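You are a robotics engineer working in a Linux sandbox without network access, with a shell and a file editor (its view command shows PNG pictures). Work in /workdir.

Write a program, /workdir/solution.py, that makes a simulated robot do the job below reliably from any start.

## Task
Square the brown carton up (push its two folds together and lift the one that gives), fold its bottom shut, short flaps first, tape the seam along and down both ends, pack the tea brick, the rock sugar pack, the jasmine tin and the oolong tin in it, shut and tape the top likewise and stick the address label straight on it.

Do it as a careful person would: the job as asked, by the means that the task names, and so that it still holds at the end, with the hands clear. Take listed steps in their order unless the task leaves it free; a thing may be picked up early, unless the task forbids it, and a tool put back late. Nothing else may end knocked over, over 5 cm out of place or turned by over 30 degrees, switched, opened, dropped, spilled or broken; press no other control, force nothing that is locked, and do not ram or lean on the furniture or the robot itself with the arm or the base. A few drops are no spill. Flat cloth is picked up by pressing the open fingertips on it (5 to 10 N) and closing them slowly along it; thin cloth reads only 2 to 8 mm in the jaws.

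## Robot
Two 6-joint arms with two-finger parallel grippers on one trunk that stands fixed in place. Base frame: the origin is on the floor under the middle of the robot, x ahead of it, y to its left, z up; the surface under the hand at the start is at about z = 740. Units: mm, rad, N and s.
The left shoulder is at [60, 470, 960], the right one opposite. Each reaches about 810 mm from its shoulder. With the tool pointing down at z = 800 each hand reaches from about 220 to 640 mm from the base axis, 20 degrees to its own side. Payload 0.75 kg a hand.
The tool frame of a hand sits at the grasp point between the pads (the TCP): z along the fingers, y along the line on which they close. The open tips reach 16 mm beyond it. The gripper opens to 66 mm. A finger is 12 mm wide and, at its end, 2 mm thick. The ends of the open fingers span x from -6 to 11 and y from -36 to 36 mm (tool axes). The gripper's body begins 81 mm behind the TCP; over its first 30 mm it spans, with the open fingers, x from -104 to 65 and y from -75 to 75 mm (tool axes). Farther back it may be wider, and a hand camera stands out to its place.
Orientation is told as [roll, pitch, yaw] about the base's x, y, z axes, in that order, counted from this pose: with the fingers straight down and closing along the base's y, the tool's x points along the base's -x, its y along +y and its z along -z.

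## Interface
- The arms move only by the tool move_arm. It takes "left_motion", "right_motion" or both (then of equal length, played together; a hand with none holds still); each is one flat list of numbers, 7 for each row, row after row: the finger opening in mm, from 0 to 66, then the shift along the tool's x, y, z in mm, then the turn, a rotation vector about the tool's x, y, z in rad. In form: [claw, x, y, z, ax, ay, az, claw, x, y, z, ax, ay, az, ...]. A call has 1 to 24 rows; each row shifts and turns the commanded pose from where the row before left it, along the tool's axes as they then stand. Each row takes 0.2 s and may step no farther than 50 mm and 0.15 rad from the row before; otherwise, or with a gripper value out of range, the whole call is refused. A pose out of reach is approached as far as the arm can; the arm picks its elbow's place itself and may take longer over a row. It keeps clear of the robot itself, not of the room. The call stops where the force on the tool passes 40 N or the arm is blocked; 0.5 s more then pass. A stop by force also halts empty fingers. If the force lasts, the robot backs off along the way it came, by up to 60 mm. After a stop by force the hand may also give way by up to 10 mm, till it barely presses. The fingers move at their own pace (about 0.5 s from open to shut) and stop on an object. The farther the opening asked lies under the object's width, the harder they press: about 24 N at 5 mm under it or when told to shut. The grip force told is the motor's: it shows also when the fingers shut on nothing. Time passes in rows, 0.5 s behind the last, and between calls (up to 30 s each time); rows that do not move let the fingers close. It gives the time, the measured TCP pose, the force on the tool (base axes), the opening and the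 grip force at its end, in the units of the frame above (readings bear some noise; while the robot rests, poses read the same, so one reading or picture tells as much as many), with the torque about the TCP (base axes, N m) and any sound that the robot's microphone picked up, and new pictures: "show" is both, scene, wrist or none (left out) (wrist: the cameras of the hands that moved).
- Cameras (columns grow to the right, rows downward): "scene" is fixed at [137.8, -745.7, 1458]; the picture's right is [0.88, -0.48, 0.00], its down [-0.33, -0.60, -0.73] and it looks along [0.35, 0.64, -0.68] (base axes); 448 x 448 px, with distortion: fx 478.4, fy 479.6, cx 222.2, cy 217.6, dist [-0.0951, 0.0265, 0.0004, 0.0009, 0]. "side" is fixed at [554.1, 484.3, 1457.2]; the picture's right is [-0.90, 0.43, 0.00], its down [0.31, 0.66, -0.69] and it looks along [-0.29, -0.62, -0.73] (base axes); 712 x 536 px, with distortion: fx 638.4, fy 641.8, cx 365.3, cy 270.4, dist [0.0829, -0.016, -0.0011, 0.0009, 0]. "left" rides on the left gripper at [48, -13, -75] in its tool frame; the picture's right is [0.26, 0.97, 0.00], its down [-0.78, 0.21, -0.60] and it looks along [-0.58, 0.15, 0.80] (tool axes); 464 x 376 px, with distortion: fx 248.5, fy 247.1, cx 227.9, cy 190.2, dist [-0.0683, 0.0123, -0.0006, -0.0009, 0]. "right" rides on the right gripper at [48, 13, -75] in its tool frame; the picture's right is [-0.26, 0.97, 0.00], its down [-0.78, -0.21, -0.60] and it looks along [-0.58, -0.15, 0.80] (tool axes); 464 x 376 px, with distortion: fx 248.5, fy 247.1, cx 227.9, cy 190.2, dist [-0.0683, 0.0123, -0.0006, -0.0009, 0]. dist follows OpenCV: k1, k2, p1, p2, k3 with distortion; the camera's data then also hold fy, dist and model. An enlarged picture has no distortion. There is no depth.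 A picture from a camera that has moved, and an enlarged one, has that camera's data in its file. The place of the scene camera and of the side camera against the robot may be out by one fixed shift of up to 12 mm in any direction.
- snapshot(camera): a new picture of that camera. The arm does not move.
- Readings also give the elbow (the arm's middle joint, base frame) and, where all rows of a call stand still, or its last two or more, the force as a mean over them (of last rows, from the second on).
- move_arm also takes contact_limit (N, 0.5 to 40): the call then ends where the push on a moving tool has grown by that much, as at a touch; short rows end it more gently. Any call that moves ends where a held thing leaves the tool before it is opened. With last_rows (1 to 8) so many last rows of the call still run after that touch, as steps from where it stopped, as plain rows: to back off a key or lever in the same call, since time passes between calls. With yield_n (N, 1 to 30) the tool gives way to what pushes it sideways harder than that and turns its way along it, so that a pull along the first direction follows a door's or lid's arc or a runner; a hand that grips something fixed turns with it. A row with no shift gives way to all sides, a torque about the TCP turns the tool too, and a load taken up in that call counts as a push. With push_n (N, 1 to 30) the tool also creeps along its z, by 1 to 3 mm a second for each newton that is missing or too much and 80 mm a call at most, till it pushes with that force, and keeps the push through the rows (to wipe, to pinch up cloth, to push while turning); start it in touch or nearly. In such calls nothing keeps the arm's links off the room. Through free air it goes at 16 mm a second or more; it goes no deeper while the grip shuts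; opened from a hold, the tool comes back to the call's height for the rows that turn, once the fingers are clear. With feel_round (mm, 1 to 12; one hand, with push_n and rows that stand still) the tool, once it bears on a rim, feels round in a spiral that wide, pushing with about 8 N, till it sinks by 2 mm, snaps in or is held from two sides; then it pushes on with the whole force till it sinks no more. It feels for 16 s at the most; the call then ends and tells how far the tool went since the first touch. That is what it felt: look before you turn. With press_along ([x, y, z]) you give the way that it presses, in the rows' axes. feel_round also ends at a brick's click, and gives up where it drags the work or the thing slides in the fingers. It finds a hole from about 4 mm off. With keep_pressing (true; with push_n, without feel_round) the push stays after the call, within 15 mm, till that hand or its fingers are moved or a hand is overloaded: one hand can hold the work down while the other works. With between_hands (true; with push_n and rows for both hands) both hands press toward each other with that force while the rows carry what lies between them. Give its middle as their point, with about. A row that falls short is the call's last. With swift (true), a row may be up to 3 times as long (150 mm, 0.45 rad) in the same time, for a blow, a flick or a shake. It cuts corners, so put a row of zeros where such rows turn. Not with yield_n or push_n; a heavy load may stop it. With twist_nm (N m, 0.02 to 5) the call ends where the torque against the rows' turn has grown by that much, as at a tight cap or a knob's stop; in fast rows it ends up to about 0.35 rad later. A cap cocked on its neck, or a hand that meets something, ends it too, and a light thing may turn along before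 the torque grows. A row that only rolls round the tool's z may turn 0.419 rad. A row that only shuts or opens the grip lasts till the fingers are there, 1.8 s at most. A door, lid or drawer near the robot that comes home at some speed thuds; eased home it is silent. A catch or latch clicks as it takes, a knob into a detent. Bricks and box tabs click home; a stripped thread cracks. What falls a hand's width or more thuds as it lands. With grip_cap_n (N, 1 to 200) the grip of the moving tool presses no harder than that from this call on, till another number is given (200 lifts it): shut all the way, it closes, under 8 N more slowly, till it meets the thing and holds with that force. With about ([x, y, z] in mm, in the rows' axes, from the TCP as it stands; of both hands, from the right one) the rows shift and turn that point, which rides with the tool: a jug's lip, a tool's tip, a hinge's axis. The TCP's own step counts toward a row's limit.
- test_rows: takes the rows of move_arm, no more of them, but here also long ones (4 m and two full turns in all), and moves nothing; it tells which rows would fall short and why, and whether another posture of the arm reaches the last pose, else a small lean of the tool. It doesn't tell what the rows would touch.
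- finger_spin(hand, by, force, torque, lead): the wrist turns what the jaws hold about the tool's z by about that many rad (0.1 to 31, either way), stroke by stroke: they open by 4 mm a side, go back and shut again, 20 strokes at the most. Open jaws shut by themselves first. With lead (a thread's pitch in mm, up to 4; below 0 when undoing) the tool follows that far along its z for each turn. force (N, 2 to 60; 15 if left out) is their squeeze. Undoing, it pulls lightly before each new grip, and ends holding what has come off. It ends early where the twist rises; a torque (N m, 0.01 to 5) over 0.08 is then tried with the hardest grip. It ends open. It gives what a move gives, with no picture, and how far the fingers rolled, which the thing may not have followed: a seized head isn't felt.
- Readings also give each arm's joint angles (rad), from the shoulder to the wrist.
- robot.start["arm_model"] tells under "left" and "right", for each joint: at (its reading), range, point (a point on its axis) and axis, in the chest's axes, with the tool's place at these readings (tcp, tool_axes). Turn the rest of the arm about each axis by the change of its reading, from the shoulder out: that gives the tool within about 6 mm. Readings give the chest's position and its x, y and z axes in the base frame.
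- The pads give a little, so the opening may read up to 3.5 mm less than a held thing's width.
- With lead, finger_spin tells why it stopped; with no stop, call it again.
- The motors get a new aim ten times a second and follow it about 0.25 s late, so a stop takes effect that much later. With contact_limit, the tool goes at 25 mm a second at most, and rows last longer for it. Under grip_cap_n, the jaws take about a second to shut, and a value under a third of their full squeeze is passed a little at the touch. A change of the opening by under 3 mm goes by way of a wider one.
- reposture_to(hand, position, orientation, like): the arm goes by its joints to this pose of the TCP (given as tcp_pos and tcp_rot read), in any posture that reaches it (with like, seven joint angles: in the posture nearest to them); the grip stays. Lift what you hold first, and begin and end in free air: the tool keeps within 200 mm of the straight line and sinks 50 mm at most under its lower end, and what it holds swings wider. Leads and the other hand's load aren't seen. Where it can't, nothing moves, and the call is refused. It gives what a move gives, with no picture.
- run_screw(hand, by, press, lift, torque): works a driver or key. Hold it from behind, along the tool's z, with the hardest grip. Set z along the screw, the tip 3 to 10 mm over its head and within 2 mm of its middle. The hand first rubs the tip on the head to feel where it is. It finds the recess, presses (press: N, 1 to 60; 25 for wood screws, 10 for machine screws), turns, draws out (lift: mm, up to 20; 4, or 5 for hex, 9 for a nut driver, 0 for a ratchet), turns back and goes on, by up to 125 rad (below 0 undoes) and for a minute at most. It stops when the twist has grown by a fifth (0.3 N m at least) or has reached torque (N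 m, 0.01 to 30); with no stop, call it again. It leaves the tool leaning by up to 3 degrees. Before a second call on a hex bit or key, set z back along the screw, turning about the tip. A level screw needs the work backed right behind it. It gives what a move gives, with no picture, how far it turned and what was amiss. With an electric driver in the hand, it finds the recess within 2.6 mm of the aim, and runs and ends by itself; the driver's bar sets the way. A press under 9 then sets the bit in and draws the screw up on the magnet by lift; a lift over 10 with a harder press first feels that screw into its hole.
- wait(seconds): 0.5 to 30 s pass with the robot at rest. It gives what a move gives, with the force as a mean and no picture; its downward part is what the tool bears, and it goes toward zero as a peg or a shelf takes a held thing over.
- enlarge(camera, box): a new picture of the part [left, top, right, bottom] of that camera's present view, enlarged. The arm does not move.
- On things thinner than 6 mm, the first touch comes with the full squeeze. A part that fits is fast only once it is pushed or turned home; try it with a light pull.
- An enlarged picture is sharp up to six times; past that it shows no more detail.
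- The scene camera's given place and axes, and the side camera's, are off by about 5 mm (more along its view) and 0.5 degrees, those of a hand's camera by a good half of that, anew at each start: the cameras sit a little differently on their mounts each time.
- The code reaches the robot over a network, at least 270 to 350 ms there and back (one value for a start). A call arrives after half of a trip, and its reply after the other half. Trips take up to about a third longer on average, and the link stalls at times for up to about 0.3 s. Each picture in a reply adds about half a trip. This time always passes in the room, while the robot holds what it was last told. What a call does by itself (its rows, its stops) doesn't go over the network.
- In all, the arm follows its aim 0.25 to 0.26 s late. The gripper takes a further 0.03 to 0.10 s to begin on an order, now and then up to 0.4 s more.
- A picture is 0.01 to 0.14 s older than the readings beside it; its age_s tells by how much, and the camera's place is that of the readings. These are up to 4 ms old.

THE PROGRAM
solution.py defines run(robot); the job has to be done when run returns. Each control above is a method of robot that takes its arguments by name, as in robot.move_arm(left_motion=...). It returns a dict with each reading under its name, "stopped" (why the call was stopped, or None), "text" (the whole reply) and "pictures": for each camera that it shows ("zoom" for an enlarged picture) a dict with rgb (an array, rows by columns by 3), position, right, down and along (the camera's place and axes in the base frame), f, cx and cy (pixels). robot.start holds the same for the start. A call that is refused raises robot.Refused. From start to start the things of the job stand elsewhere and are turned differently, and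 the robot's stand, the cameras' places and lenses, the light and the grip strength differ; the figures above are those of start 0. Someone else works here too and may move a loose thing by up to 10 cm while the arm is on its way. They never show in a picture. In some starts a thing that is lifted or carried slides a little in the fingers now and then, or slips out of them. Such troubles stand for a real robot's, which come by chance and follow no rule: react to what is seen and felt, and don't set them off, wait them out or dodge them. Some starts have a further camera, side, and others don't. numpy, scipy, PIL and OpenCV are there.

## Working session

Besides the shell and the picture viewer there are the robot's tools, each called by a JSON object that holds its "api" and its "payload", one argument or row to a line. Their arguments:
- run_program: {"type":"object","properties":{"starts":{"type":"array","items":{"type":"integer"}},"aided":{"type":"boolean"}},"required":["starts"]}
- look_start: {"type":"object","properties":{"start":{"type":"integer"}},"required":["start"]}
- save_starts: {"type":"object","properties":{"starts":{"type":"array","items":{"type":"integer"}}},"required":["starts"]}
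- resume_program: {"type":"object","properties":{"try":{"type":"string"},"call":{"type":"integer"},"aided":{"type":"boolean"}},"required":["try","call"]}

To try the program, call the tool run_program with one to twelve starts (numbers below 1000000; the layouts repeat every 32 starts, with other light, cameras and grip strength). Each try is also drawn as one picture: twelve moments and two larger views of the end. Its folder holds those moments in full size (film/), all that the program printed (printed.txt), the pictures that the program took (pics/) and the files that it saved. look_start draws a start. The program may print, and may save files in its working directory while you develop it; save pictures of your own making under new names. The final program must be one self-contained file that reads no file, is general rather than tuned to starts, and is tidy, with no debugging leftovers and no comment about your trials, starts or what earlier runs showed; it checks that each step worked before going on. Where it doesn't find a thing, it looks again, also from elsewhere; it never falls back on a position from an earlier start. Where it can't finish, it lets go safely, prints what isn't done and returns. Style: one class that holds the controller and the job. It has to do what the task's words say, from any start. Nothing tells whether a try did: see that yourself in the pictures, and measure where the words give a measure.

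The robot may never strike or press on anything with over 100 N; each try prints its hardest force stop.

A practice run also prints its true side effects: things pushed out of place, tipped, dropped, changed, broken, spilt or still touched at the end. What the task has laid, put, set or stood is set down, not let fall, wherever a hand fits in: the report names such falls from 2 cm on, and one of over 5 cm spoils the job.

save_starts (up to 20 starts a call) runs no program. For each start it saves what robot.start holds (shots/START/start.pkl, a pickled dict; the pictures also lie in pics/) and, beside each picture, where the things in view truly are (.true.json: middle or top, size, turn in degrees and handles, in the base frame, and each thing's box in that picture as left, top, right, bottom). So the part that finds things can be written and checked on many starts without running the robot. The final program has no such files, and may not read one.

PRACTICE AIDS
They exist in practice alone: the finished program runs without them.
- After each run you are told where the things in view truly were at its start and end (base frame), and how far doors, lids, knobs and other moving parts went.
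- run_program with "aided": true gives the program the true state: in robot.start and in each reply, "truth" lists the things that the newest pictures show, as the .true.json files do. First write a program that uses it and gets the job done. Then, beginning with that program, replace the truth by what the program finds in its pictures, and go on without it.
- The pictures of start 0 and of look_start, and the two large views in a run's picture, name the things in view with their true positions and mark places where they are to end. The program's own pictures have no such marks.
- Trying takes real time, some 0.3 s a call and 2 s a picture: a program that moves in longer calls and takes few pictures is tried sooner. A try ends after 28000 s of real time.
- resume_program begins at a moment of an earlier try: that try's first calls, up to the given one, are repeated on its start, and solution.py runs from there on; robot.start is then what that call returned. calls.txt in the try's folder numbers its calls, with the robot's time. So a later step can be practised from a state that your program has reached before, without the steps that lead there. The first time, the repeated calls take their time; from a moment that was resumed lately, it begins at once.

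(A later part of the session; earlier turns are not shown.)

```bash
cd /workdir; cat src/a_base.py
```

```text
"""Makes up a carton, packs it, tapes it and labels it with two arms.

The cameras and the arms are first calibrated against each other on the flat carton. Every later step fits a model of
the thing that it handles to new pictures, acts, and checks the outcome. Lengths are in mm, joint angles in rad and
all other angles in degrees.
"""
from contextlib import contextmanager, suppress
from functools import partial
from itertools import product
from types import SimpleNamespace

import cv2
import numpy as np
from scipy.optimize import least_squares
from scipy.sparse.csgraph import dijkstra
from scipy.spatial.distance import cdist
from scipy.spatial.transform import Rotation

X, Y, Z = np.eye(3)
TABLE = 740.0
HANDS = ('left', 'right')
OTHER = {'left': 'right', 'right': 'left'}


class Trouble(Exception):
    """A step did not go as it should."""


# ---------------------------------------------------------------------------------------------------------- geometry

def unit(v):
    return np.asarray(v, float) / np.linalg.norm(v)


def sin(degrees):
    return np.sin(np.radians(degrees))


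def cos(degrees):
    return np.cos(np.radians(degrees))


def heading(degrees):
    return np.array([cos(degrees), sin(degrees), 0.0])


def bearing(v):
    return np.degrees(np.arctan2(v[1], v[0]))


def wrap(angle, period=360.0):
    return (angle + period / 2) % period - period / 2


def rotation(vector):
    return Rotation.from_rotvec(vector).as_matrix()


def rotation_vector(matrix):
    return Rotation.from_matrix(matrix).as_rotvec()


def turn(axis, degrees):
    return rotation(unit(axis) * np.radians(degrees))


def spin(axis, radians):
    """Rotation matrices about the coordinate axis with that index, for an array of angles."""
    i, j = (axis + 1) % 3, (axis + 2) % 3
    m = np.zeros(np.shape(radians) + (3, 3))
    m[..., axis, axis] = 1
    m[..., i, i] = m[..., j, j] = np.cos(radians)
    m[..., j, i] = np.sin(radians)
    m[..., i, j] = -m[..., j, i]
    return m


def frame(z, x):
    """Axes with that z, and an x as near to the given one as can be."""
    z = unit(z)
    x = unit(x - z * np.dot(x, z))
    return np.column_stack([x, np.cross(z, x), z])


def lean(azimuth, tilt, roll=0.0):
    """Tool axes: the fingers point down, tilted toward the azimuth; without a roll they close level."""
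    ahead = heading(azimuth)
    return frame(ahead * sin(tilt) - Z * cos(tilt), -ahead * cos(tilt) - Z * sin(tilt)) @ turn(Z, roll)


def by_tip(point, axes, tip=None):
    """The tool pose that puts a point of the hand (the shut fingertips if none is named) at that place."""
    return point - axes @ (TIP if tip is None else tip), axes


def shifted(pose, by):
    return pose[0] + by, pose[1]


def backed(pose, distance):
    return shifted(pose, -pose[1][:, 2] * distance)


def grid(low, high, counts=(2, 2, 2)):
    lines = [np.linspace(a, b, n) for a, b, n in zip(low, high, counts)]
    return np.stack(np.meshgrid(*lines, indexing='ij'), -1).reshape(-1, len(lines))


def drum(x, y, radius, low, high):
    return np.array([heading(a) * radius + [x, y, z] for a in range(0, 360, 18) for z in (low, high)])


def placed(points, place):
    """Points of a thing that stands on the table at (x, y, yaw)."""
    return points @ spin(2, np.radians(place[2])).T + [place[0], place[1], TABLE]


def way_to(place, goal):
    """The shift and the shorter turn from one place to another."""
    return np.r_[goal[:2] - place[:2], wrap(goal[2] - place[2])]


def apart(place, goal, distance, angle):
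    change = way_to(place, goal)
    return np.linalg.norm(change[:2]) > distance or abs(change[2]) > angle


def swept(points, places):
    """Those points for each of many places."""
    axes = np.swapaxes(spin(2, np.radians(places[:, 2])), 1, 2)
    return points @ axes + np.c_[places[:, :2], np.full(len(places), TABLE)][:, None]


def block(place, low, high):
    """An obstacle: the box between two corners, given in the axes of a thing at that place."""
    low, high = np.array(low, float), np.array(high, float)
    return placed((low + high) / 2, place), turn(Z, place[2]), (high - low) / 2


def distance_to(box, points):
    centre, axes, half = box
    out = np.abs((points - centre) @ axes) - half
    return np.linalg.norm(np.maximum(out, 0), axis=-1) + np.minimum(out.max(-1), 0)


def hidden(boxes, eyes, points):
    """Whether one of the boxes stands between each eye and each point."""
    behind = np.zeros(np.broadcast(eyes, points).shape[:-1], bool)
    for centre, axes, half in boxes:
        begin, line = (eyes - centre) @ axes, (points - eyes) @ axes + 1e-9
        ends = (-half - begin) / line, (half - begin) / line
        behind |= np.minimum(*ends).max(-1).clip(0) < np.maximum(*ends).min(-1).clip(None, 1)
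    return behind


# ---------------------------------------------------------------------------------------------------------- the arms

SHOULDER = {'left': np.array([60.0, 470.0, 960.0]), 'right': np.array([60.0, -470.0, 960.0])}
MIRROR = {'left': np.array([-1.0, 1, 1, -1, 1, -1]), 'right': np.ones(6)}
UPPER_ARM, FOREARM, HAND_LENGTH, ELBOW_OFFSET = 305.85, 300.0, 199.74, 0.196
JOINT_LOW = np.array([-3.054, -1.815, 0.035, -3.054, -1.833, -3.054])
JOINT_HIGH = np.array([3.054, 1.222, 3.107, 3.054, 2.199, 3.054])
ROBOT_BODY = [block((0, 0, 0), (-200, -650, -300), (168, 650, 93))] + [
    block((60, y, 0), (-75, -75, 90), (75, 75, 240)) for y in (-470, 470)]
JOINT_LEVER = np.array([480.0, 450, 380, 170, 220, 110])        # about how far a joint swings the hand, in mm per rad
STIFFNESS = np.array([78.0, 240, 170, 80, 150, 14])             # of the joints, in N m per rad
FRICTION = np.radians([[0.28, 0.07, 0.33, 0.19, 0.18, 0.4], [0, 1.1, 0.66, 3.2, 0.3, 0]])   # as lag: plain, and by load
SAG = np.radians([0, 2.03, 1.36, 5.8, 2.2, 0])                  # by load
WIDE = 66.0
TIP_EDGE = np.array([8.0, 0, 16])                               # of the fingertips, on the camera's side
FLAT_PLACE = np.array([390.0, -250, -84])
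WORK_PLACES = [((400, -170, 110), (370, -250), (430, -150)),    # for the bottom and the top: the best, and its bounds
               ((400, -205, 110), (390, -225), (420, -175))]
DOWN, TIP = np.diag([-1.0, 1, -1]), np.array([2.5, 0, 16])
EMPTY = SimpleNamespace(name=None, points=np.zeros((0, 3)), tip=TIP, middle=TIP, weight=0.0)    # a hand's load
HELD_LABEL = SimpleNamespace(**{**vars(EMPTY), 'points': grid((-70, -45, 16), (70, 45, 110))})
PARKED = {'left': np.array([0.72, -0.11, 1.63, 0.33, 1.12, -1.22]),
          'right': np.array([-0.17, -0.59, 2.1, 0.54, 1.53, -1.25])}
CROSSING = np.array([-0.35, 0.1, 1.6, -1.57, 0.45, 1.57])       # where the right wrist bends over with the tool level
HAND_CAMERA = {hand: (np.array([48.0, 13 * side, -75]), np.array([-0.29, -0.08 * side, 0.95]))
               for hand, side in (('left', -1), ('right', 1))}  # its place, and a ray that passes ahead of the fingers
ARM_SPREAD = np.r_[np.radians([1, 0.6, 0.5, 3, 3, 3]), [10] * 3, [3] * 3, np.radians([0.4] * 3)]
FIXED_SPREAD = np.r_[np.zeros(9), [9] * 3, np.radians([0.6] * 3)]


def forward(hand, joints):
    """TCP, tool axes, elbow and wrist, for one set of joint angles or an array of them."""
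    q = np.moveaxis(joints * MIRROR[hand], -1, 0)
    waist = spin(2, q[0])
    elbow = SHOULDER[hand] + (waist @ spin(1, q[1] + ELBOW_OFFSET))[..., 2] * UPPER_ARM
    forearm = waist @ spin(1, q[1] + q[2])
    wrist = elbow + forearm[..., 2] * FOREARM
    axes = forearm @ spin(2, q[3]) @ spin(1, q[4]) @ spin(2, q[5])
    return wrist + axes[..., 2] * HAND_LENGTH, axes, elbow, wrist


def inverse(hand, position, axes, flipped=False):
    """Joint angles for tool poses, with the elbow up, and how much reach is left."""
    to_wrist = position - axes[..., 2] * HAND_LENGTH - SHOULDER[hand]
    span = np.linalg.norm(to_wrist, axis=-1)
    d = np.minimum(span, UPPER_ARM + FOREARM - 0.05)
    slope = np.arccos(to_wrist[..., 2] / span)
    waist = np.arctan2(to_wrist[..., 1], to_wrist[..., 0])
    shoulder = slope - np.arccos((UPPER_ARM ** 2 + d * d - FOREARM ** 2) / (2 * UPPER_ARM * d)) - ELBOW_OFFSET
    pitch = slope + np.arccos((FOREARM ** 2 + d * d - UPPER_ARM ** 2) / (2 * FOREARM * d))
    m = np.swapaxes(spin(2, waist) @ spin(1, pitch), -1, -2) @ axes
    s = -1 if flipped else 1
    wrist = (np.arctan2(s * m[..., 1, 2], s * m[..., 0, 2]), s * np.arccos(np.clip(m[..., 2, 2], -1, 1)),
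             np.arctan2(s * m[..., 2, 1], -s * m[..., 2, 0]))
    return np.stack([waist, shoulder, pitch - shoulder, *wrist], -1) * MIRROR[hand], UPPER_ARM + FOREARM - span


def hand_points(gap):
    """Points on the fingers, the slide, the two cameras and the motor, in tool axes."""
    fingers = [grid((-3 - 24 * t, gap / 2, 16 - 62 * t), (8 + 11 * t, gap / 2 + 2 + 24 * t, 16 - 62 * t), (2, 2, 1))
               * [1, side, 1] for t in (0, 0.3, 0.65, 1) for side in (-1, 1)]
    return np.vstack(fingers + [grid((-20, -75, -98), (20, 75, -72), (2, 5, 2)),
                                grid((-108, -21, -133), (-65, 21, -93)),
                                grid((62, -24, -92), (62, 24, -72), (1, 2, 2)),
                                grid((-40, -25, -165), (20, 25, -125))])


def arm_spheres(hand, joints, points):
    """Centres and radii that stand for an arm with those points on its tool."""
    tcp, axes, elbow, wrist = forward(hand, joints)
    links = [wrist + axes[..., 2] * 35] + [wrist + (elbow - wrist) * t for t in (0, 0.2, 0.4, 0.6, 0.8, 1)]
    centres = np.concatenate([tcp[..., None, :] + points @ np.swapaxes(axes, -1, -2), np.stack(links, -2)], -2)
    return centres, np.r_[np.zeros(len(points)), np.full(len(links), 36.0)]


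def to_limits(joints):
    return np.minimum(joints - JOINT_LOW, JOINT_HIGH - joints).min(-1)


def joint_room(joints):
    """How far the joints are from their limits and the wrist from standing straight."""
    return np.minimum(to_limits(joints) - 0.04, np.abs(joints[..., 4]) - 0.22)


def gravity_load(hand, joints):
    """A measure of the torque that each joint bears from the arm's own weight."""
    tcp, _, elbow, wrist = forward(hand, joints + np.vstack([np.zeros(6), np.eye(6) * 1e-4]))
    height = (0.5 * tcp + 0.7 * wrist + 0.3 * elbow)[:, 2]
    return (height[1:] - height[0]) * 10


def rows_needed(hand, begin, end):
    positions, axes = forward(hand, np.linspace(begin, end, 13))[:2]
    shifts = np.linalg.norm(np.diff(positions, axis=0), axis=1)
    turns = np.linalg.norm(rotation_vector(np.swapaxes(axes[:-1], 1, 2) @ axes[1:]), axis=1)
    return int(12 * max(shifts.max() / 46, turns.max() / 0.14)) + 1


def spread_out(candidates, count):
    """That many postures that differ as much as can be, in an order with short ways between them."""
    chosen = [np.median(candidates, 0)]
    for _ in range(count):
        chosen.append(candidates[cdist(candidates * JOINT_LEVER, chosen * JOINT_LEVER).min(1).argmax()])
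    return sorted(chosen[1:], key=lambda joints: joints[5])
```

```bash
cd /workdir; cat src/b_vision.py
```

```text
# -------------------------------------------------------------------------------------------- shapes of the things
# A shape is a list of convex parts, each given by its corners.

HALF_LONG, HALF_WIDE, FLAP, BOARD = 111.5, 81.5, 80.0, 3.0      # the carton: to the middle of its walls; its card
END = HALF_LONG + BOARD / 2                                     # from its middle to the outside of an end wall
HINGE_SHORT, HINGE_LONG = 47.0, 50.5                            # from the middle of the walls to the flaps' hinges
GOODS = {'tea brick': (85, 52, 26), 'rock sugar pack': (75, 50, 36),
         'jasmine tin': (54, 54, 40), 'oolong tin': (54, 54, 40)}
SLOTS = {'tea brick': (37, -25, -41, 27), 'rock sugar pack': (-41, 28, 139, 30),    # in the carton: x, y, yaw, and the
         'jasmine tin': (-68, -35, -137, 38), 'oolong tin': (68, 35, 43, 38)}       # tilt at which the hand fits in
LABEL_HEIGHT, LABEL_SPOT, BOARD_LEAN = 75.0, np.array([0.0, -38, 0]), 28.0
GUN_GRIP, GUN_NOSE, ON_GUN, ROLLER = np.array([55.0, 0, 25]), np.array([247.0, -33.5, 0]), np.diag([1.0, -1, -1]), 12.0
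GUN_STANDS = ((500, -600), (470, -640), (540, -640), (480, -550), (540, -570))     # where the gun is stood on its nose
GUN_CLEARINGS = np.array([(360, -500, -35), (370, -470, -60), (350, -560, -15), (390, -650, 30)])   # to lay it over at
SPRUNG, SHUT = [88, 88, 52, 52], [90] * 4                       # the flaps: folded and let go, and held down


def flat_shape():
    """The flat carton; x runs from the fold that stays to the one that gives."""
    parts = []
    for x, z, half, hinge, slope in ((-80, 1.5, 110, HINGE_LONG, 0), (110, 4.75, 80, HINGE_SHORT, -2),
                                     (-110, 8, 80, HINGE_SHORT, -2), (80, 11, 110, HINGE_LONG, 0)):
        panels = [grid((-half, -hinge, -1.5), (half, hinge, 1.5))]
        panels += [grid((3.7 - half, side * hinge, -1.5), (half - 3.7, side * (hinge + FLAP), 1.5)) for side in (-1, 1)]
        parts += [panel @ turn(Y, slope).T + [x, 0, z] for panel in panels]
    return parts


def tube_shape(upper, lower, shear=0.0):
    """The squared carton about the middle of its walls, with x along its length and z up its walls.

    The flaps' angles run from 0 (open) to 90 (shut), in the order +x, -x, +y, -y.
    """
    parts = []
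    for k, (out, reach, half, hinge) in enumerate(((X, HALF_LONG, 80, HINGE_SHORT), (-X, HALF_LONG, 80, HINGE_SHORT),
                                                   (Y, HALF_WIDE, 110, HINGE_LONG), (-Y, HALF_WIDE, 110, HINGE_LONG))):
        along = np.cross(Z, out)
        parts.append(grid((-1.5, -half, -hinge), (1.5, half, hinge)) @ [out, along, Z] + out * reach)
        for up, angle in ((Z, upper[k]), (-Z, lower[k])):
            axes = [out * cos(angle) + up * sin(angle), along, up * cos(angle) - out * sin(angle)]
            parts.append(grid((-1.5, 3.7 - half, 0), (1.5, half - 3.7, FLAP)) @ axes + out * reach + up * hinge)
    return [part @ [X, X * sin(shear) + Y * cos(shear), Z] for part in parts]


def ring(half_x, half_y, z):
    return np.array([p for p in grid((-1, -1, 0), (1, 1, 0), (5, 5, 1)) if abs(p).max() == 1]) * (half_x, half_y, 0) + Z * z


def thing(**looks):
    """The model of a thing: its convex parts, the boxes round it, its colour, points that show that colour, and the
    least share of its outline that has to agree."""
    usual = {'around': None, 'inside': 'lit', 'outside': ('table', 'dark'), 'round': False, 'least': 0.1}
    return SimpleNamespace(**{**usual, **looks})


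def goods_model(name, length, width, height):
    """One of the goods as it rests with those measures."""
    low, high = (-length / 2, -width / 2, 0), (length / 2, width / 2, height)
    part = grid(low, high)
    points = grid((9 - length / 2, 9 - width / 2, height), (length / 2 - 9, width / 2 - 9, height), (4, 3, 1))
    if length == width:
        part, points = drum(0, 0, width / 2, 0, height), drum(0, 0, 19, height * 0.6, height)[::3]
    elif length == height:
        part, points = drum(0, 0, height / 2, -width / 2, width / 2) @ turn(X, 90) + Z * height / 2, points * 0.8
    return thing(parts=[part], boxes=[(low, high)], colour=name, points=points, round=length == width,
                 yaws=[0] if length == width else range(0, 180, 20), tip=np.zeros(3), middle=Z * height / 2, weight=0.8,
                 length=length, width=width, height=height, least=0.3)


def goods_models(name):
    """One of the goods as it stands, and as it may lie after a fall."""
    a, b, c = GOODS[name]
    return [goods_model(name, *size) for size in dict.fromkeys(((a, b, c), (a, c, b), (b, c, a)))]


def gun_model(origin, axes, boxes, edgewise=None, **grasp):
    """The tape gun at rest with its own axes so; their x runs from the middle of its handle to its nose.

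    For a gun that stands on its roll's edge, edgewise tells its handle's height and slope.
    """
    parts = [drum(130, 26, 54, 5, 53), grid((-60, -10, 15), (70, 10, 43))]
    if axes[2, 2] < -0.5:
        parts.append(np.array([(56, -13, 0), (56, 40, 0), (160, 40, 0), (244, -34, 0), (236, -43, 0)]))
    red = np.vstack([grid((-50, 0, 36), (60, 0, 36), (10, 1, 1)), drum(130, 26, 25, 53, 53)[::7]])
    return thing(parts=[origin + part @ axes.T for part in parts], boxes=boxes, colour='red', points=origin + red @ axes.T,
                 yaws=range(0, 360, 15), outside=('table',), tip=np.array([235.0, -33.5, 29]),
                 middle=np.array([115.0, 10, 26]), weight=4.0, least=0.27, edgewise=edgewise, **grasp)


def alike(model, place):
    """The places in which one of the goods looks as it does in this one."""
    return place + Z * np.arange(0, 360, 20 if model.round else 180)[:, None]


def gripping(model, place, tilt, roll=0):
    """Tool poses for one of the goods at that place: coming up to it, on it, and lifting it."""
    pose = placed(Z * min(model.height - 4, 45 + model.height / 4), place), lean(place[2], tilt, roll)
    return [backed(pose, 70), backed(pose, 38), pose, shifted(pose, Z * 32), shifted(pose, Z * 65)]


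def hanging_label(tip):
    """The label as it droops toward -x from fingertips at that point."""
    steps = [(-25 * cos(pitch), 0, -25 * sin(pitch)) for pitch in (17, 30, 36, 37)]
    joints = np.cumsum([tip - np.array(steps[0]) / 2] + steps, 0)
    return [np.vstack([joints[k:k + 2] + Y * side for side in (-35, 35)]) for k in range(4)]


def gun_axes(angle):
    """The hanging tape gun in the carton's axes; its nose points down at 180 and toward -x at 90."""
    return np.column_stack([Z * cos(angle) - X * sin(angle), Z * sin(angle) + X * cos(angle), Y])


def board_face(up, across):
    return [[u * sin(BOARD_LEAN), a, u * cos(BOARD_LEAN)] for u in up for a in across]


# What the things look like, first as they stand and then as they may lie after a fall. The label's x runs from its free
# end to the feeder, and the instruction board's from the middle of its foot to its back.
GUN_FLAT = gun_model(np.zeros(3), np.eye(3),
                     [((-60, -11, 0), (76, 11, 44)), ((76, -30, 0), (186, 81, 58)), ((186, -46, 0), (248, 0, 56))],
                     grip=np.array([40, 0, 25]), width=21, gap=44)
GUN_NOSE_UP = gun_model(np.array([0, -29, 32]), turn(Y, -21) @ turn(X, -90),
                        [((-60, -15, 0), (76, 15, 70)), ((76, -29, 0), (185, 29, 130)), ((185, -29, 90), (232, 29, 162))],
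                        grip=np.array([131, -2, 92]), width=53, gap=WIDE, edgewise=(32, -21))
GUN_TAIL_UP = gun_model(np.array([0, -29, 168]), turn(Y, 48) @ turn(X, -90),
                        [((-50, -29, 0), (125, 29, 222)), ((125, -29, 0), (195, 29, 90))],
                        grip=np.array([-7, 0, 175]), width=28, gap=56, edgewise=(168, 48))
GUN_UPSIDE_DOWN = gun_model(Z * 50, turn(Y, -4) @ turn(X, 180),
                            [((-60, -11, 0), (60, 11, 40)), ((56, -81, 0), (186, 30, 62)), ((186, -20, 0), (248, 46, 68))],
                            grip=np.array([-40, 0, 21]), width=21, gap=44)
MODELS = {
    'tape gun': [GUN_FLAT, GUN_NOSE_UP, GUN_TAIL_UP, GUN_UPSIDE_DOWN],
    'board': [thing(
        parts=[np.array(board_face((0, 297), (-210, 210)))],
        boxes=[((k * 35 - 3, -215, 0), (170, 215, k * 66 + 66)) for k in range(4)],
        colour='white', points=np.array(board_face((14, 100, 190), (-195, -100, 0, 100, 195))),
        around=np.array(board_face([12], (-232, 232)) + [[-20, y, 0] for y in (-180, -60, 60, 180)]),
        yaws=range(-45, 50, 9), inside='white', outside=('table',))],
    'label': [thing(
        parts=[grid((-50, -35, LABEL_HEIGHT), (50, 35, LABEL_HEIGHT + 0.2))],
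        boxes=[((-28, -60, 0), (93, 60, 76)), ((-50, -35, 68), (0, 35, 76))],
        colour='white', points=ring(43, 28, LABEL_HEIGHT), around=ring(63, 48, LABEL_HEIGHT), yaws=range(-90, 90, 15),
        inside='white')],
    **{name: goods_models(name) for name in GOODS}}
REGIONS = {'tape gun': ((200, -900), (720, -20)), 'board': ((520, -600), (840, 100)), 'goods': ((200, -400), (720, 440))}


# ------------------------------------------------------------------------------------------------------------ pictures

PLAIN_TINT = (-0.2, 0.0, 90.0)


def chroma(rgb):
    """Warmth, greenness and brightness of each pixel."""
    r, g, b = np.moveaxis(np.log(cv2.GaussianBlur(rgb, (0, 0), 0.8).astype(np.float32) + 2), -1, 0)
    return r - b, g - (r + b) / 2, np.exp((r + g + b) / 3)


def project(view, points, pose=None):
    position, axes = pose or view.pose
    local = (points - position) @ axes
    depth = np.maximum(local[..., 2], 5)
    x, y = local[..., 0] / depth, local[..., 1] / depth
    k1, k2, p1, p2 = view.distortion[:4]
    r2 = np.minimum(x * x + y * y, 2.5)
    radial = 1 + k1 * r2 + k2 * r2 * r2
    bent = x * radial + 2 * p1 * x * y + p2 * (r2 + 2 * x * x), y * radial + p1 * (r2 + 2 * y * y) + 2 * p2 * x * y
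    return np.stack(bent, -1) * view.focal + view.centre


def sample(image, pixels):
    """The image's values at those pixels; zero outside of it."""
    flat = pixels.reshape(-1, 2).astype(np.float32)
    padded = np.pad(flat, ((0, -len(flat) % 1024), (0, 0))).reshape(-1, 1024, 2)
    values = cv2.remap(image.astype(np.float32, copy=False), padded, None, cv2.INTER_LINEAR)
    return values.reshape(-1, *image.shape[2:])[:len(flat)].reshape(pixels.shape[:-1] + image.shape[2:])


def make_view(picture):
    distortion = picture.get('dist')
    axes = np.column_stack([picture['right'], picture['down'], picture['along']])
    told = np.array(picture['position'], float), Rotation.from_matrix(axes).as_matrix()
    return SimpleNamespace(rgb=picture['rgb'], told=told, pose=told, size=np.array(picture['rgb'].shape[1::-1]),
                           distortion=np.zeros(4) if distortion is None else distortion,
                           focal=np.array([picture['f'], picture.get('fy') or picture['f']]),
                           centre=np.array([picture['cx'], picture['cy']]) - 0.5)


def table_tint(view):
    """The table's chroma in this picture: that of the coolest part of what lies where the table is."""
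    pixels = project(view, grid((290, -700, TABLE), (600, 400, TABLE), (40, 90, 1)))
    values = sample(np.dstack(chroma(view.rgb)), pixels[((pixels > 0) & (pixels < view.size - 1)).all(1)])
    if len(values) < 200:
        return None
    values = values[values[:, 2] >= np.percentile(values[:, 2], 40)]
    return np.median(values[values[:, 0] <= np.percentile(values[:, 0], 35)], 0)


def colour_masks(rgb, tint):
    """Each pixel's warmth, and which pixels may belong to what, judged by their colour against the table's."""
    warm, green, light = chroma(rgb)
    warm, green, light = warm - tint[0], green - tint[1], light / tint[2]
    table = (warm < 0.1) & (np.abs(green) < 0.09) & (light > 0.3)
    grey = (np.abs(warm - 0.25) < 0.17) & (np.abs(green) < 0.09)
    pink = (warm > 0.3) & (green < -0.11)
    glare = (warm > 0.12) & (warm < 0.4) & (light > 0.85)
    return warm, {'table': table,
                  'coloured': ~table & ~grey & (light > 0.15),
                  'lit': ~table & (light > np.where(grey, 0.8, 0.15)),
                  'dark': grey & (light < 0.8),
                  'white': grey & (light > 1.1),
                  'card': (warm > 0.62) & (warm < 1.12) & (np.abs(green - 0.06) < 0.09) & (light > 0.25),
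                  'red': (warm > 0.7) & (green < -0.2),
                  'pink': pink,
                  'not pink': ~pink,
                  'tea brick': (warm > 0.44) & (warm < 0.7) & (np.abs(green - 0.04) < 0.07) & (light > 0.95),
                  'rock sugar pack': (warm > np.where(green < 0.02, 0.7, 1.15)) & (green > -0.12) & (light > 0.5),
                  'jasmine tin': (green > 0.2) & (warm < 0.65) | (green > 0.09) & glare,
                  'oolong tin': (green < -0.15) & (warm < 0.85) | (green < -0.065) & glare}


def outline(view, parts):
    """Points on a shape's silhouette, as weights of its corners, with their pixels and outward normals."""
    corners = np.vstack(parts)
    local = (corners - view.pose[0]) @ view.pose[1]
    if local[:, 2].min() < 15:
        return np.zeros((0, len(corners))), np.zeros((0, 2)), np.zeros((0, 2))
    plain = (local[:, :2] / local[:, 2:] * view.focal).astype(np.float32)
    covered = np.zeros(view.size[::-1], np.uint8)
    weights, pixels, normals, first = [], [], [], 0
    for part in parts:
        hull = first + cv2.convexHull(plain[first:first + len(part)], returnPoints=False).ravel()
        ahead = np.roll(hull, -1)
        lengths = np.linalg.norm(plain[ahead] - plain[hull], axis=1)
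        counts = np.clip(lengths / 5, 1, 40).astype(int)
        side = np.repeat(np.arange(len(hull)), counts)
        t = np.concatenate([(np.arange(n) + 0.5) / n for n in counts])[:, None]
        begin, end = np.eye(len(corners))[hull[side]], np.eye(len(corners))[ahead[side]]
        mix = begin * (1 - t) + end * t
        here = project(view, mix @ corners)
        tangent = project(view, (mix + 0.01 * (end - begin)) @ corners) - here
        rim = np.clip(np.vstack([here, project(view, part)]), -3000, 3000)
        cv2.fillConvexPoly(covered, cv2.convexHull((rim * 8).astype(np.int32)), 1, shift=3)
        keep = lengths[side] > (3 if len(part) > 8 else 9)
        weights.append(mix[keep])
        pixels.append(here[keep])
        normals.append((tangent[:, ::-1] * [1, -1] / (np.linalg.norm(tangent, axis=1)[:, None] + 1e-9))[keep])
        first += len(part)
    weights, pixels, normals = np.vstack(weights), np.vstack(pixels), np.vstack(normals)
    if not len(pixels):
        return weights, pixels, normals
    free = ((pixels > 3) & (pixels < view.size - 4)).all(1)
    for step in (1.8, 5):
        free &= sample(covered, pixels + normals * step) < 0.3
    return weights[free], pixels[free], normals[free]


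def find_edges(view, pixels, normals, reach, inside, outside):
    """Seeks along each normal for a step from the inside colour to an outside one: where found, and at what pixel."""
    if not len(pixels):
        return np.zeros(0, bool), pixels
    steps = np.arange(-2 * int(reach) - 11, 2 * int(reach) + 12) / 2
    line = pixels[:, None] + normals[:, None] * steps[:, None]
    colour = sample(view.rgb, line)
    within, beyond = sample(view.masks[inside], line), sample(sum(view.masks[name] for name in outside), line)
    middle = np.arange(11, len(steps) - 11)

    def mean(values, low, high):
        return np.mean([values[:, middle + k] for k in range(low, high)], 0)

    contrast = mean(colour, -3, 0) - mean(colour, 1, 4)
    axis = np.array([1, 0, -1]) if inside == 'card' else None
    strength = np.linalg.norm(contrast, axis=2) if axis is None else contrast @ axis
    strength *= (mean(within, -9, -2) > 0.6) & (mean(beyond, 4, 11) > 0.55)
    best = (strength * (1 - 0.3 * (steps[middle] / (reach + 1)) ** 2)).argmax(1)
    rows = np.arange(len(pixels))
    near = middle[best][:, None] + np.arange(-4, 5)
    slope = colour[rows[:, None], near - 1] - colour[rows[:, None], near + 1]
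    weight = np.maximum((slope * (contrast[rows, best][:, None] if axis is None else axis)).sum(2), 0) ** 2 + 1e-9
    return strength[rows, best] > 4, pixels + normals * ((weight * steps[near]).sum(1) / weight.sum(1))[:, None]


def match(view, parts, reach, inside='card', outside=('table',)):
    """The edges in a picture that answer a shape's silhouette, sought that many mm to either side."""
    weights, pixels, normals = outline(view, parts)
    scale = view.focal[0] / np.linalg.norm(np.vstack(parts).mean(0) - view.pose[0])
    found, edges = find_edges(view, pixels, normals, np.clip(reach * scale, 2, 30), inside, outside)
    return SimpleNamespace(view=view, weights=weights[found], edges=edges[found], normals=normals[found], scale=scale,
                           sought=len(pixels))


def misses(edges, corners, pose=None):
    """By how many mm the silhouette misses each edge."""
    return ((project(edges.view, edges.weights @ corners, pose) - edges.edges) * edges.normals).sum(1) / edges.scale


def fit(views, shape, guess, spread, reaches=(14, 7, 3), **colours):
    """Fits the numbers of a shape to its silhouettes: the numbers, and the share of the outline that agrees."""
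    guess, spread = np.array(guess, float), np.array(spread, float)
    change = np.zeros(len(guess))
    for reach in reaches:
        parts = shape(guess + change * spread)
        matches = [match(view, parts, reach, **colours) for view in views]

        def errors(c):
            corners = np.vstack(shape(guess + c * spread))
            return np.concatenate([misses(edges, corners) for edges in matches] + [c])

        result = least_squares(errors, change, loss='cauchy', f_scale=max(1.2, reach / 4), max_nfev=12)
        change = result.x
    agreeing = (np.abs(result.fun[:-len(guess)]) < 2.5).sum()
    return guess + change * spread, agreeing / max(1, sum(edges.sought for edges in matches))


def search(views, colour, points, places, around=None, boxes=()):
    """Of the places (x, y, yaw), the one where a thing's points show its colour best, and how well (up to 1).

    A point that shows the table counts against a place, and so does the colour at the points around the thing.
    A picture has no say about a place that one of the boxes hides from it.
    """
    points, around = swept(points, places), None if around is None else swept(around, places)
    scores, seen = np.zeros(len(places)), np.full(len(places), 0.5)
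    for view in views:
        own = cv2.blur(view.masks[colour].astype(np.float32), (3, 3))
        middles = project(view, points.mean(1))
        here = ((middles > 0) & (middles < view.size)).all(1) & ~hidden(boxes, view.pose[0], points.mean(1))
        if here.any():
            seen += here
            scores[here] += sample(own - view.masks['table'], project(view, points[here])).mean(1)
            if around is not None:
                scores[here] -= sample(own, project(view, around[here])).mean(1)
    best = (scores / np.sqrt(seen)).argmax()
    return places[best], scores[best] / seen[best]


def places_near(place, distance, angle, counts):
    return grid((-distance, -distance, -angle), (distance, distance, angle), counts) + place[:3]


def nudged(pose, change):
    return pose[0] + pose[1] @ change[:3], pose[1] @ rotation(change[3:])


def sight(view, parts):
    """Corrects the pose of a picture's camera, which may be several degrees out, by a carton at a known place."""
    corners, start = np.vstack(parts), view.pose
    weights, pixels, normals = (a[::2] for a in outline(view, parts))
    if len(pixels) < 20:
        return
    contrast = cv2.blur(view.masks['card'].astype(np.float32) - view.masks['table'], (5, 5))
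    shifts, middle, best = grid((-60, -60), (60, 60), (31, 31))[:, None], pixels.mean(0), -np.inf
    for angle in np.radians(np.arange(-9, 10, 3)):
        tried = (pixels - middle) @ spin(2, angle)[:2, :2] + middle + shifts
        score = (sample(contrast, tried - normals * 6) - sample(contrast, tried + normals * 6)).mean(1)
        if score.max() > best:
            best, found = score.max(), tried[score.argmax()]
    edges = SimpleNamespace(view=view, weights=weights, edges=found, normals=normals, scale=1.0)
    change = np.zeros(6)
    for reach, slack in ((18, 1), (9, 10), (5, 15), (3, 15)):
        spread = np.array([slack] * 3 + [0.1] * 3)
        change = spread * least_squares(lambda c: np.r_[misses(edges, corners, nudged(start, c * spread)), c],
                                        change / spread, loss='soft_l1', max_nfev=10).x
        view.pose = nudged(start, change)
        edges = match(view, parts, reach)


def find_flat(views, near=None):
    """The flat carton's place. Its two ends are told apart by the slots between the flaps of its upper layer."""
    points = grid((-175, -115, 8), (175, 115, 8), (9, 7, 1))
    around = np.array([p for p in grid((-212, -152, 0), (212, 152, 0), (11, 9, 1)) if max(abs(p[:2]) - (200, 140)) > 0])
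    places = grid((280, -480, -180), (560, -40, -6), (15, 23, 30)) if near is None else places_near(near, 110, 40, [12] * 3)
    place, score = search(views, 'card', points, places, around)
    place, agreeing = fit(views, lambda v: [placed(part, v) for part in flat_shape()], place, (20, 20, 6), (20, 9, 4))
    if score < 0.15 or agreeing < 0.1:
        raise Trouble('the flat carton is not in view')
    if near is not None:
        return place
    half = grid((-42, 60, 11), (-18, 120, 11), (17, 12, 1)).reshape(17, 12, 3)
    lines, darkness = np.stack([half, half * (1, -1, 1)], 1), []
    for turned in (0, 180):
        light = [sample(view.rgb[..., 0], project(view, placed(lines, place + (0, 0, turned)))) for view in views]
        light = np.median(light, -1) + 5
        darkness.append((1 - light.min(1) / np.median(light, 1)).sum())
    return place + (0, 0, 180 * np.argmax(darkness))


def find(views, model, places, boxes, expected=None):
    """Seeks a thing at those places and fits its outline at the likeliest: its place or None, and how well that agrees."""
    def likeliest(among):
        return search(views, model.colour, model.points, among, model.around, boxes)

    best, guesses = (None, model.least), [] if expected is None else [expected]
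    for _ in range(3):
        place = likeliest(places_near(likeliest(places)[0], 12, 12, (7, 7, 7 if len(model.yaws) > 1 else 1)))[0]
        guesses = [place] + guesses
        if model.colour in GOODS:
            guesses += [place + Z * yaw for yaw in model.yaws[1:]] + list(places_near(place, 14, 0, (2, 2, 1)))
        for guess in guesses:
            fitted, agreeing = fit(views, lambda v: [placed(part, v) for part in model.parts], guess, (10, 10, 10),
                                   (12, 7, 4, 2.5), inside=model.inside, outside=model.outside)
            if agreeing > best[1] and likeliest(fitted[None])[1] > 0.15:
                best = fitted, agreeing
            if best[1] > 0.7:
                break
        places, guesses = places[np.linalg.norm((places - place)[:, :2], axis=1) > 60], []
        if best[0] is not None or not len(places):
            break
    return best
```

```bash
cd /workdir; sed -n 1,330p src/c_control.py
```

```text
# ------------------------------------------------------------------------------------------- the controller and the job

class Packer:
    """Drives both arms through the job. All poses are in the frame that the calibration sets up."""

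    def __init__(self, robot):
        self.robot, self.reading = robot, robot.start
        self.arms = {hand: SimpleNamespace(offset=np.zeros(6), shift=np.zeros(3), gap=WIDE, load=EMPTY)
                     for hand in HANDS}
        for hand in HANDS:
            self.take_over(hand, True)
        self.cameras = {name: SimpleNamespace(mount=np.zeros(6), tints=[], first=make_view(picture))
                        for name, picture in robot.start['pictures'].items()}
        self.fixed = [name for name in self.cameras if name not in HANDS]
        self.models = {name: models[0] for name, models in MODELS.items()}
        self.places, self.homes, self.obstacles, self.fallen = {}, {}, {}, set()
        self.sounds, self.lane, self.edge = [], 4.0, 0.0
        self.carton = SimpleNamespace(lying=True, sealed=False, shear=0.0, flaps=[0] * 4)
        self.random = np.random.default_rng(0)

    # ---------------------------------------------------------------------------------------------------- readings

    def told_joints(self, hand):
        return np.delete(self.reading[hand + '_joint angles'], 2)

    def told_pose(self, hand):
        axes = Rotation.from_euler('xyz', self.reading[hand + '_tcp_rot']).as_matrix() @ DOWN
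        return np.array(self.reading[hand + '_tcp_pos'], float), axes

    def joints(self, hand):
        return self.told_joints(hand) + self.arms[hand].offset

    def pose_at(self, hand, joints):
        position, axes = forward(hand, joints)[:2]
        return position + self.arms[hand].shift, axes

    def pose(self, hand):
        """Where the tool is."""
        return self.pose_at(hand, self.joints(hand))

    def aim(self, hand):
        """Where the tool is meant to be."""
        return self.pose_at(hand, self.arms[hand].goal)

    def tip(self, hand):
        position, axes = self.pose(hand)
        return position + axes @ self.arms[hand].load.tip

    def opening(self, hand):
        return self.reading[hand + '_finger_gap']

    def solve(self, hand, position, axes, flipped=None):
        flipped = self.arms[hand].goal[4] < 0 if flipped is None else flipped
        return inverse(hand, position - self.arms[hand].shift, axes, flipped)

    # ------------------------------------------------------------------------------------------------------ moving

    def take_over(self, hand, stopped=False):
        """Goes on from where the arm stands. After a stop the robot's own command lies there too."""
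        arm = self.arms[hand]
        arm.goal, arm.trim, arm.force = self.joints(hand), np.zeros(6), np.zeros(3)
        if stopped:
            arm.command, arm.ordered, arm.sense = self.told_joints(hand), self.told_joints(hand), np.zeros(6)

    def order(self, hand, joints, force):
        """The joint command under which the soft arm stands at those joints while its tip exerts that force."""
        arm = self.arms[hand]
        position, axes = forward(hand, joints + np.vstack([np.zeros(6), np.eye(6) * 1e-4]))[:2]
        work = (position + axes @ arm.load.tip) @ force + (position + axes @ arm.load.middle)[:, 2] * arm.load.weight
        return joints - arm.offset + arm.trim + (work[1:] - work[0]) * 10 / STIFFNESS

    def allow_for_lag(self, hand, joints):
        """The command that brings the joints to those angles against their friction and the arm's weight."""
        arm, load = self.arms[hand], gravity_load(hand, joints)
        arm.sense, arm.ordered = np.clip(arm.sense + (joints - arm.ordered) / 0.003, -1, 1), joints
        return joints + arm.sense * (FRICTION[0] + FRICTION[1] * np.abs(load)) + SAG * load

    def play(self, tracks, **options):
        """Sends lists of joint commands, one for each hand, split into rows that the robot takes."""
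        rows = {hand: [] for hand in tracks}
        for commands in zip(*tracks.values()):
            lines = {hand: (self.arms[hand].command, self.allow_for_lag(hand, q)) for hand, q in zip(tracks, commands)}
            count = max(rows_needed(hand, *line) for hand, line in lines.items())
            for hand, line in lines.items():
                positions, axes = forward(hand, np.linspace(*line, count + 1))[:2]
                rows[hand] += [[self.arms[hand].gap, *((positions[k + 1] - positions[k]) @ axes[k]),
                                *rotation_vector(axes[k].T @ axes[k + 1])] for k in range(count)]
                self.arms[hand].command = line[1]
        total, show = max(map(len, rows.values())), options.pop('show', 'none')
        for first in range(0, total, 24):
            motions = {hand + '_motion': np.ravel(own[first:first + 24]).tolist() for hand, own in rows.items()}
            self.reading = self.robot.move_arm(**motions, **options, show=show if first + 24 >= total else 'none')
            lines = self.reading['text'].split('\n')
            self.sounds += [line for line in lines if 'heard' in line]
            stop = self.reading['stopped'] or next((line for line in lines if 'short' in line), None)
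            if stop:
                self.rep('STOP')  # DEV
                for hand in tracks:
                    self.take_over(hand, True)
                raise Trouble(f'the arm stopped: {stop}')

    def reposture(self, hand):
        """Sends an arm to its goal by its joints. Unlike rows, which are steps, this sets the robot's command outright."""
        arm = self.arms[hand]
        command = self.allow_for_lag(hand, self.order(hand, arm.goal, arm.force))
        position, axes = forward(hand, command)[:2]
        try:
            self.reading = self.robot.reposture_to(
                hand=hand, position=position.tolist(), like=np.insert(command, 2, 0).tolist(),
                orientation=Rotation.from_matrix(axes @ DOWN).as_euler('xyz').tolist())
            arm.command = command
        except self.robot.Refused:
            self.take_over(hand)
            raise Trouble(f'the {hand} arm cannot take that posture')

    def move(self, ways, step=40, **options):
        """Takes each hand on straight lines through its poses, with rows of that many mm.

        A pose may carry a third item, the force to exert there; without it the force stays as it is.
        """
        state = {hand: (self.arms[hand].goal, self.arms[hand].force) for hand in ways}
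        tracks = {hand: [] for hand in ways}
        for targets in zip(*ways.values()):
            legs, count = {}, 1
            for hand, (position, axes, *force) in zip(ways, targets):
                here = self.pose_at(hand, state[hand][0])
                push = force[0] - state[hand][1] if force else np.zeros(3)
                legs[hand] = here, position - here[0], rotation_vector(here[1].T @ axes), push
                length = max(np.linalg.norm(v) * scale for v, scale in zip(legs[hand][1:], (1, 150, 2.5)))
                count = max(count, int(np.ceil(length / step)))
            t = np.arange(1, count + 1)[:, None] / count
            for hand, (here, shift, twist, push) in legs.items():
                joints, slack = self.solve(hand, here[0] + t * shift, here[1] @ rotation(t * twist))
                if slack.min() < 0 or to_limits(joints - self.arms[hand].offset).min() < 0:
                    raise Trouble(f'a pose is out of the {hand} arm\'s reach')
                forces = state[hand][1] + t * push
                tracks[hand] += [self.order(hand, q, force) for q, force in zip(joints, forces)]
                state[hand] = joints[-1], forces[-1]
        for hand in ways:
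            self.arms[hand].goal, self.arms[hand].force = state[hand]
        self.play(tracks, **options)

    def go(self, hand, *poses, **options):
        self.move({hand: poses}, **options)

    def shift(self, hand, by, **options):
        self.go(hand, shifted(self.aim(hand), by), **options)

    def grip(self, hand, gap, **options):
        self.arms[hand].gap = gap
        self.play({hand: [self.arms[hand].ordered]}, **options)
        return self.opening(hand)

    def settle(self, *hands, within=2.0):
        """Trims the commands of hands until they stand where they are meant to."""
        for _ in range(4):
            tracks = {}
            for hand in hands:
                arm, (position, axes), aim = self.arms[hand], self.pose(hand), self.aim(hand)
                error = np.linalg.norm(position - aim[0] + (axes - aim[1]) @ arm.load.tip)
                if error > 22:
                    raise Trouble(f'the {hand} hand is held up')
                if error > within:
                    arm.trim = np.clip(arm.trim + arm.goal - self.joints(hand), -0.06, 0.06)
                    tracks[hand] = [self.order(hand, arm.goal, arm.force)]
            if not tracks:
                return
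            self.play(tracks)

    def hold(self, hand, name, origin, axes):
        """Notes that a hand holds a thing, whose place is given in the tool's axes."""
        model = self.models[name]
        points = np.vstack([grid(low, high, (3, 3, 2)) for low, high in model.boxes])
        self.obstacles.pop(name, None)
        self.fallen.discard(name)
        self.arms[hand].load = SimpleNamespace(name=name, origin=origin, axes=axes, points=origin + points @ axes.T,
                                               tip=origin + axes @ model.tip, middle=origin + axes @ model.middle,
                                               weight=model.weight)

    def carrying(self, hand, origin, axes):
        """The tool pose that puts what a hand holds at that place."""
        load = self.arms[hand].load
        return by_tip(origin, axes @ load.axes.T, load.origin)

    def carried(self, hand):
        """The place of what a hand holds."""
        load, (position, axes) = self.arms[hand].load, self.pose(hand)
        return position + axes @ load.origin, axes @ load.axes

    # ---------------------------------------------------------------------------------------------------- planning

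    def boxes(self, *ignore, unseen=False):
        """The boxes round the things on the table, and if asked round what has not been seen yet."""
        ignore += () if unseen else ('unseen',)
        return [box for name, own in self.obstacles.items() if name not in ignore for box in own]

    @contextmanager
    def keeping_out(self, low, high):
        """Plans made meanwhile keep out of the box between two corners, given in the carton's axes."""
        self.obstacles['sweep'] = [block(self.places['carton'], low, high)]
        try:
            yield
        finally:
            del self.obstacles['sweep']

    def spheres(self, hand, joints, gap=None):
        arm = self.arms[hand]
        points = np.vstack([hand_points(arm.gap if gap is None else gap), arm.load.points])
        centres, radii = arm_spheres(hand, joints, points)
        return centres + arm.shift, radii

    def clearance(self, hand, joints, gap=None, ignore=()):
        """For each set of joint angles, the arm's least distance from the room, the robot and the things.

        The robot keeps clear of itself by its own readings, so the arm must do so also where these put it.
        """
        centres, radii = self.spheres(hand, joints, gap)
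        told = self.spheres(hand, joints - self.arms[hand].offset, gap)[0] - self.arms[hand].shift
        distances = [distance_to(box, centres) for box in ROBOT_BODY + self.boxes(*ignore, unseen=True)]
        distances.append(distance_to(ROBOT_BODY[0], told))
        if 'table' not in ignore:
            distances.append(centres[..., 2] - TABLE)
        if OTHER[hand] not in ignore:
            others, sizes = self.spheres(OTHER[hand], self.arms[OTHER[hand]].goal)
            distances.append((cdist(centres.reshape(-1, 3), others) - sizes - 15).min(1).reshape(centres.shape[:-1]))
        return (np.min(distances, 0) - radii).min(-1)

    def room(self, hand, plans, flipped=None, **options):
        """For each list of poses, the least of its clearance and of what is left of the arm's reach and joint travel."""
        if not len(plans):
            raise Trouble(f'the {hand} hand has nowhere to go')
        joints, slack = self.solve(hand, *(np.array([[pose[k] for pose in plan] for plan in plans]) for k in (0, 1)),
                                   flipped)
        off_base = np.linalg.norm((forward(hand, joints)[3] - SHOULDER[hand])[..., :2], axis=-1) - 170
        room = np.min([slack * 2 - 10, joint_room(joints - self.arms[hand].offset) * 200, off_base], 0).min(1)
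        room[(np.abs(np.diff(joints, axis=1)) > 2.5).any((1, 2))] = -100
        usable = room >= min(0, room.max())
        room[usable] = np.minimum(room[usable], self.clearance(hand, joints[usable], **options).min(1))
        return room

    def choose(self, hand, make, *choices, enough=20, least=0, **options):
        """The poses that make gives for the choices with enough room, or else the most; earlier choices are preferred."""
        ranks = list(product(*(range(len(values)) for values in choices)))
        plans = [make(*(values[k] for values, k in zip(choices, rank))) for rank in ranks]
        room = self.room(hand, plans, **options)
        best = (np.minimum(room, enough) - np.sum(ranks, 1) * 0.7).argmax()
        self.left_room = room[best], [values[k] for values, k in zip(choices, ranks[best])], plans[best]  # DEV
        if room[best] < least:
            raise Trouble(f'the {hand} hand has no room')
        return plans[best]

    def route(self, hand, goal, margin):
        """Joint waypoints from the arm's goal to a new one that keep the margin, as far as the two ends allow."""
        ends = np.array([self.arms[hand].goal, goal])
        at_ends = self.clearance(hand, ends)

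        def clear(joints):
            away = np.linalg.norm((joints[:, None] - ends) * JOINT_LEVER, axis=2)
            return self.clearance(hand, joints) >= np.minimum((at_ends - 3 + away * 0.12).min(1), margin)

        def passable(a, b):
            return clear(np.linspace(a, b, int(np.linalg.norm((b - a) * JOINT_LEVER) / 18) + 3)).all()

        if passable(*ends):
            return [goal]
        nodes = list(ends)
        for position, axes in (self.pose_at(hand, q) for q in ends):
            home = unit((SHOULDER[hand] - position) * [1, 1, 0])
            steps = grid((0, 0, 0), (180, 140, 200), (4, 3, 3))[1:] @ [Z, -axes[:, 2], home]
            nodes += list(self.solve(hand, position + steps, axes)[0])
        mixed = ends[0] + self.random.random((400, 6)) * (ends[1] - ends[0])
        nodes = np.vstack([nodes, mixed + self.random.normal((0, -0.3, 0, 0, 0, 0), 0.35, (400, 6))])
        usable = (joint_room(nodes) > 0.05) & (nodes[:, 4] * goal[4] > 0) & clear(nodes)
        nodes = np.vstack([ends, nodes[2:][usable[2:]]])
        costs, checked = cdist(nodes * JOINT_LEVER, nodes * JOINT_LEVER) + 60, set()
        for _ in range(600):
            before = dijkstra(costs ** 1.3, indices=1, return_predecessors=True)[1]
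            if before[0] < 0:
                break
            path = [0]
            while path[-1] != 1:
                path.append(before[path[-1]])
            for edge in zip(path, path[1:]):
                if edge not in checked and not passable(*nodes[list(edge)]):
                    costs[edge] = costs[edge[::-1]] = np.inf
                    break
                checked.add(edge)
            else:
                return list(nodes[path[1:]])
        raise Trouble(f'there is no free way for the {hand} arm')

    def travel(self, hand, goal, gap=None, margin=40, **options):
        """Takes a hand through free air to a pose, or to a set of joint angles."""
        arm = self.arms[hand]
        if isinstance(goal, tuple):
            goal, slack = self.solve(hand, *goal)
            if slack < 0 or joint_room(goal - arm.offset) < -0.03:
                raise Trouble(f'a pose is out of the {hand} arm\'s reach')
        arm.gap = arm.gap if gap is None or arm.load.name else gap
        if goal[4] * arm.goal[4] < 0:
            self.travel(hand, self.crossing(hand, arm.goal[4] < 0))
            self.cross_wrist(hand)
        way = self.route(hand, goal, margin)
        arm.goal, arm.trim, arm.force = goal, np.zeros(6), np.zeros(3)
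        self.play({hand: [self.order(hand, q, arm.force) for q in way + [goal]]}, **options)

    @staticmethod
    def crossing(hand, flipped):
        return CROSSING * MIRROR[hand] * np.r_[1, 1, 1, 1, -1 if flipped else 1, 1]

    def cross_wrist(self, hand):
        """Takes a wrist through its straight posture and bends it the other way."""
        arm = self.arms[hand]
        arm.goal, arm.trim = self.crossing(hand, arm.goal[4] > 0), np.zeros(6)
        self.reposture(hand)
        if np.abs(self.joints(hand) - arm.goal).max() > 0.25:
            self.take_over(hand, True)
            raise Trouble('the wrist did not bend over')

    def back_off(self, hand):
        """Draws a hand away from whatever it touches. It keeps hold of a thing that it carries."""
        arm = self.arms[hand]
        self.take_over(hand)
        if arm.load.name and self.opening(hand) < 12:
            self.note(arm.load.name, np.r_[self.carried(hand)[0][:2], 0])
            self.fallen.add(arm.load.name)
            arm.load = EMPTY
        if not arm.load.name and self.opening(hand) > 1 and self.reading[hand + '_grasp_force'] > 3:
```

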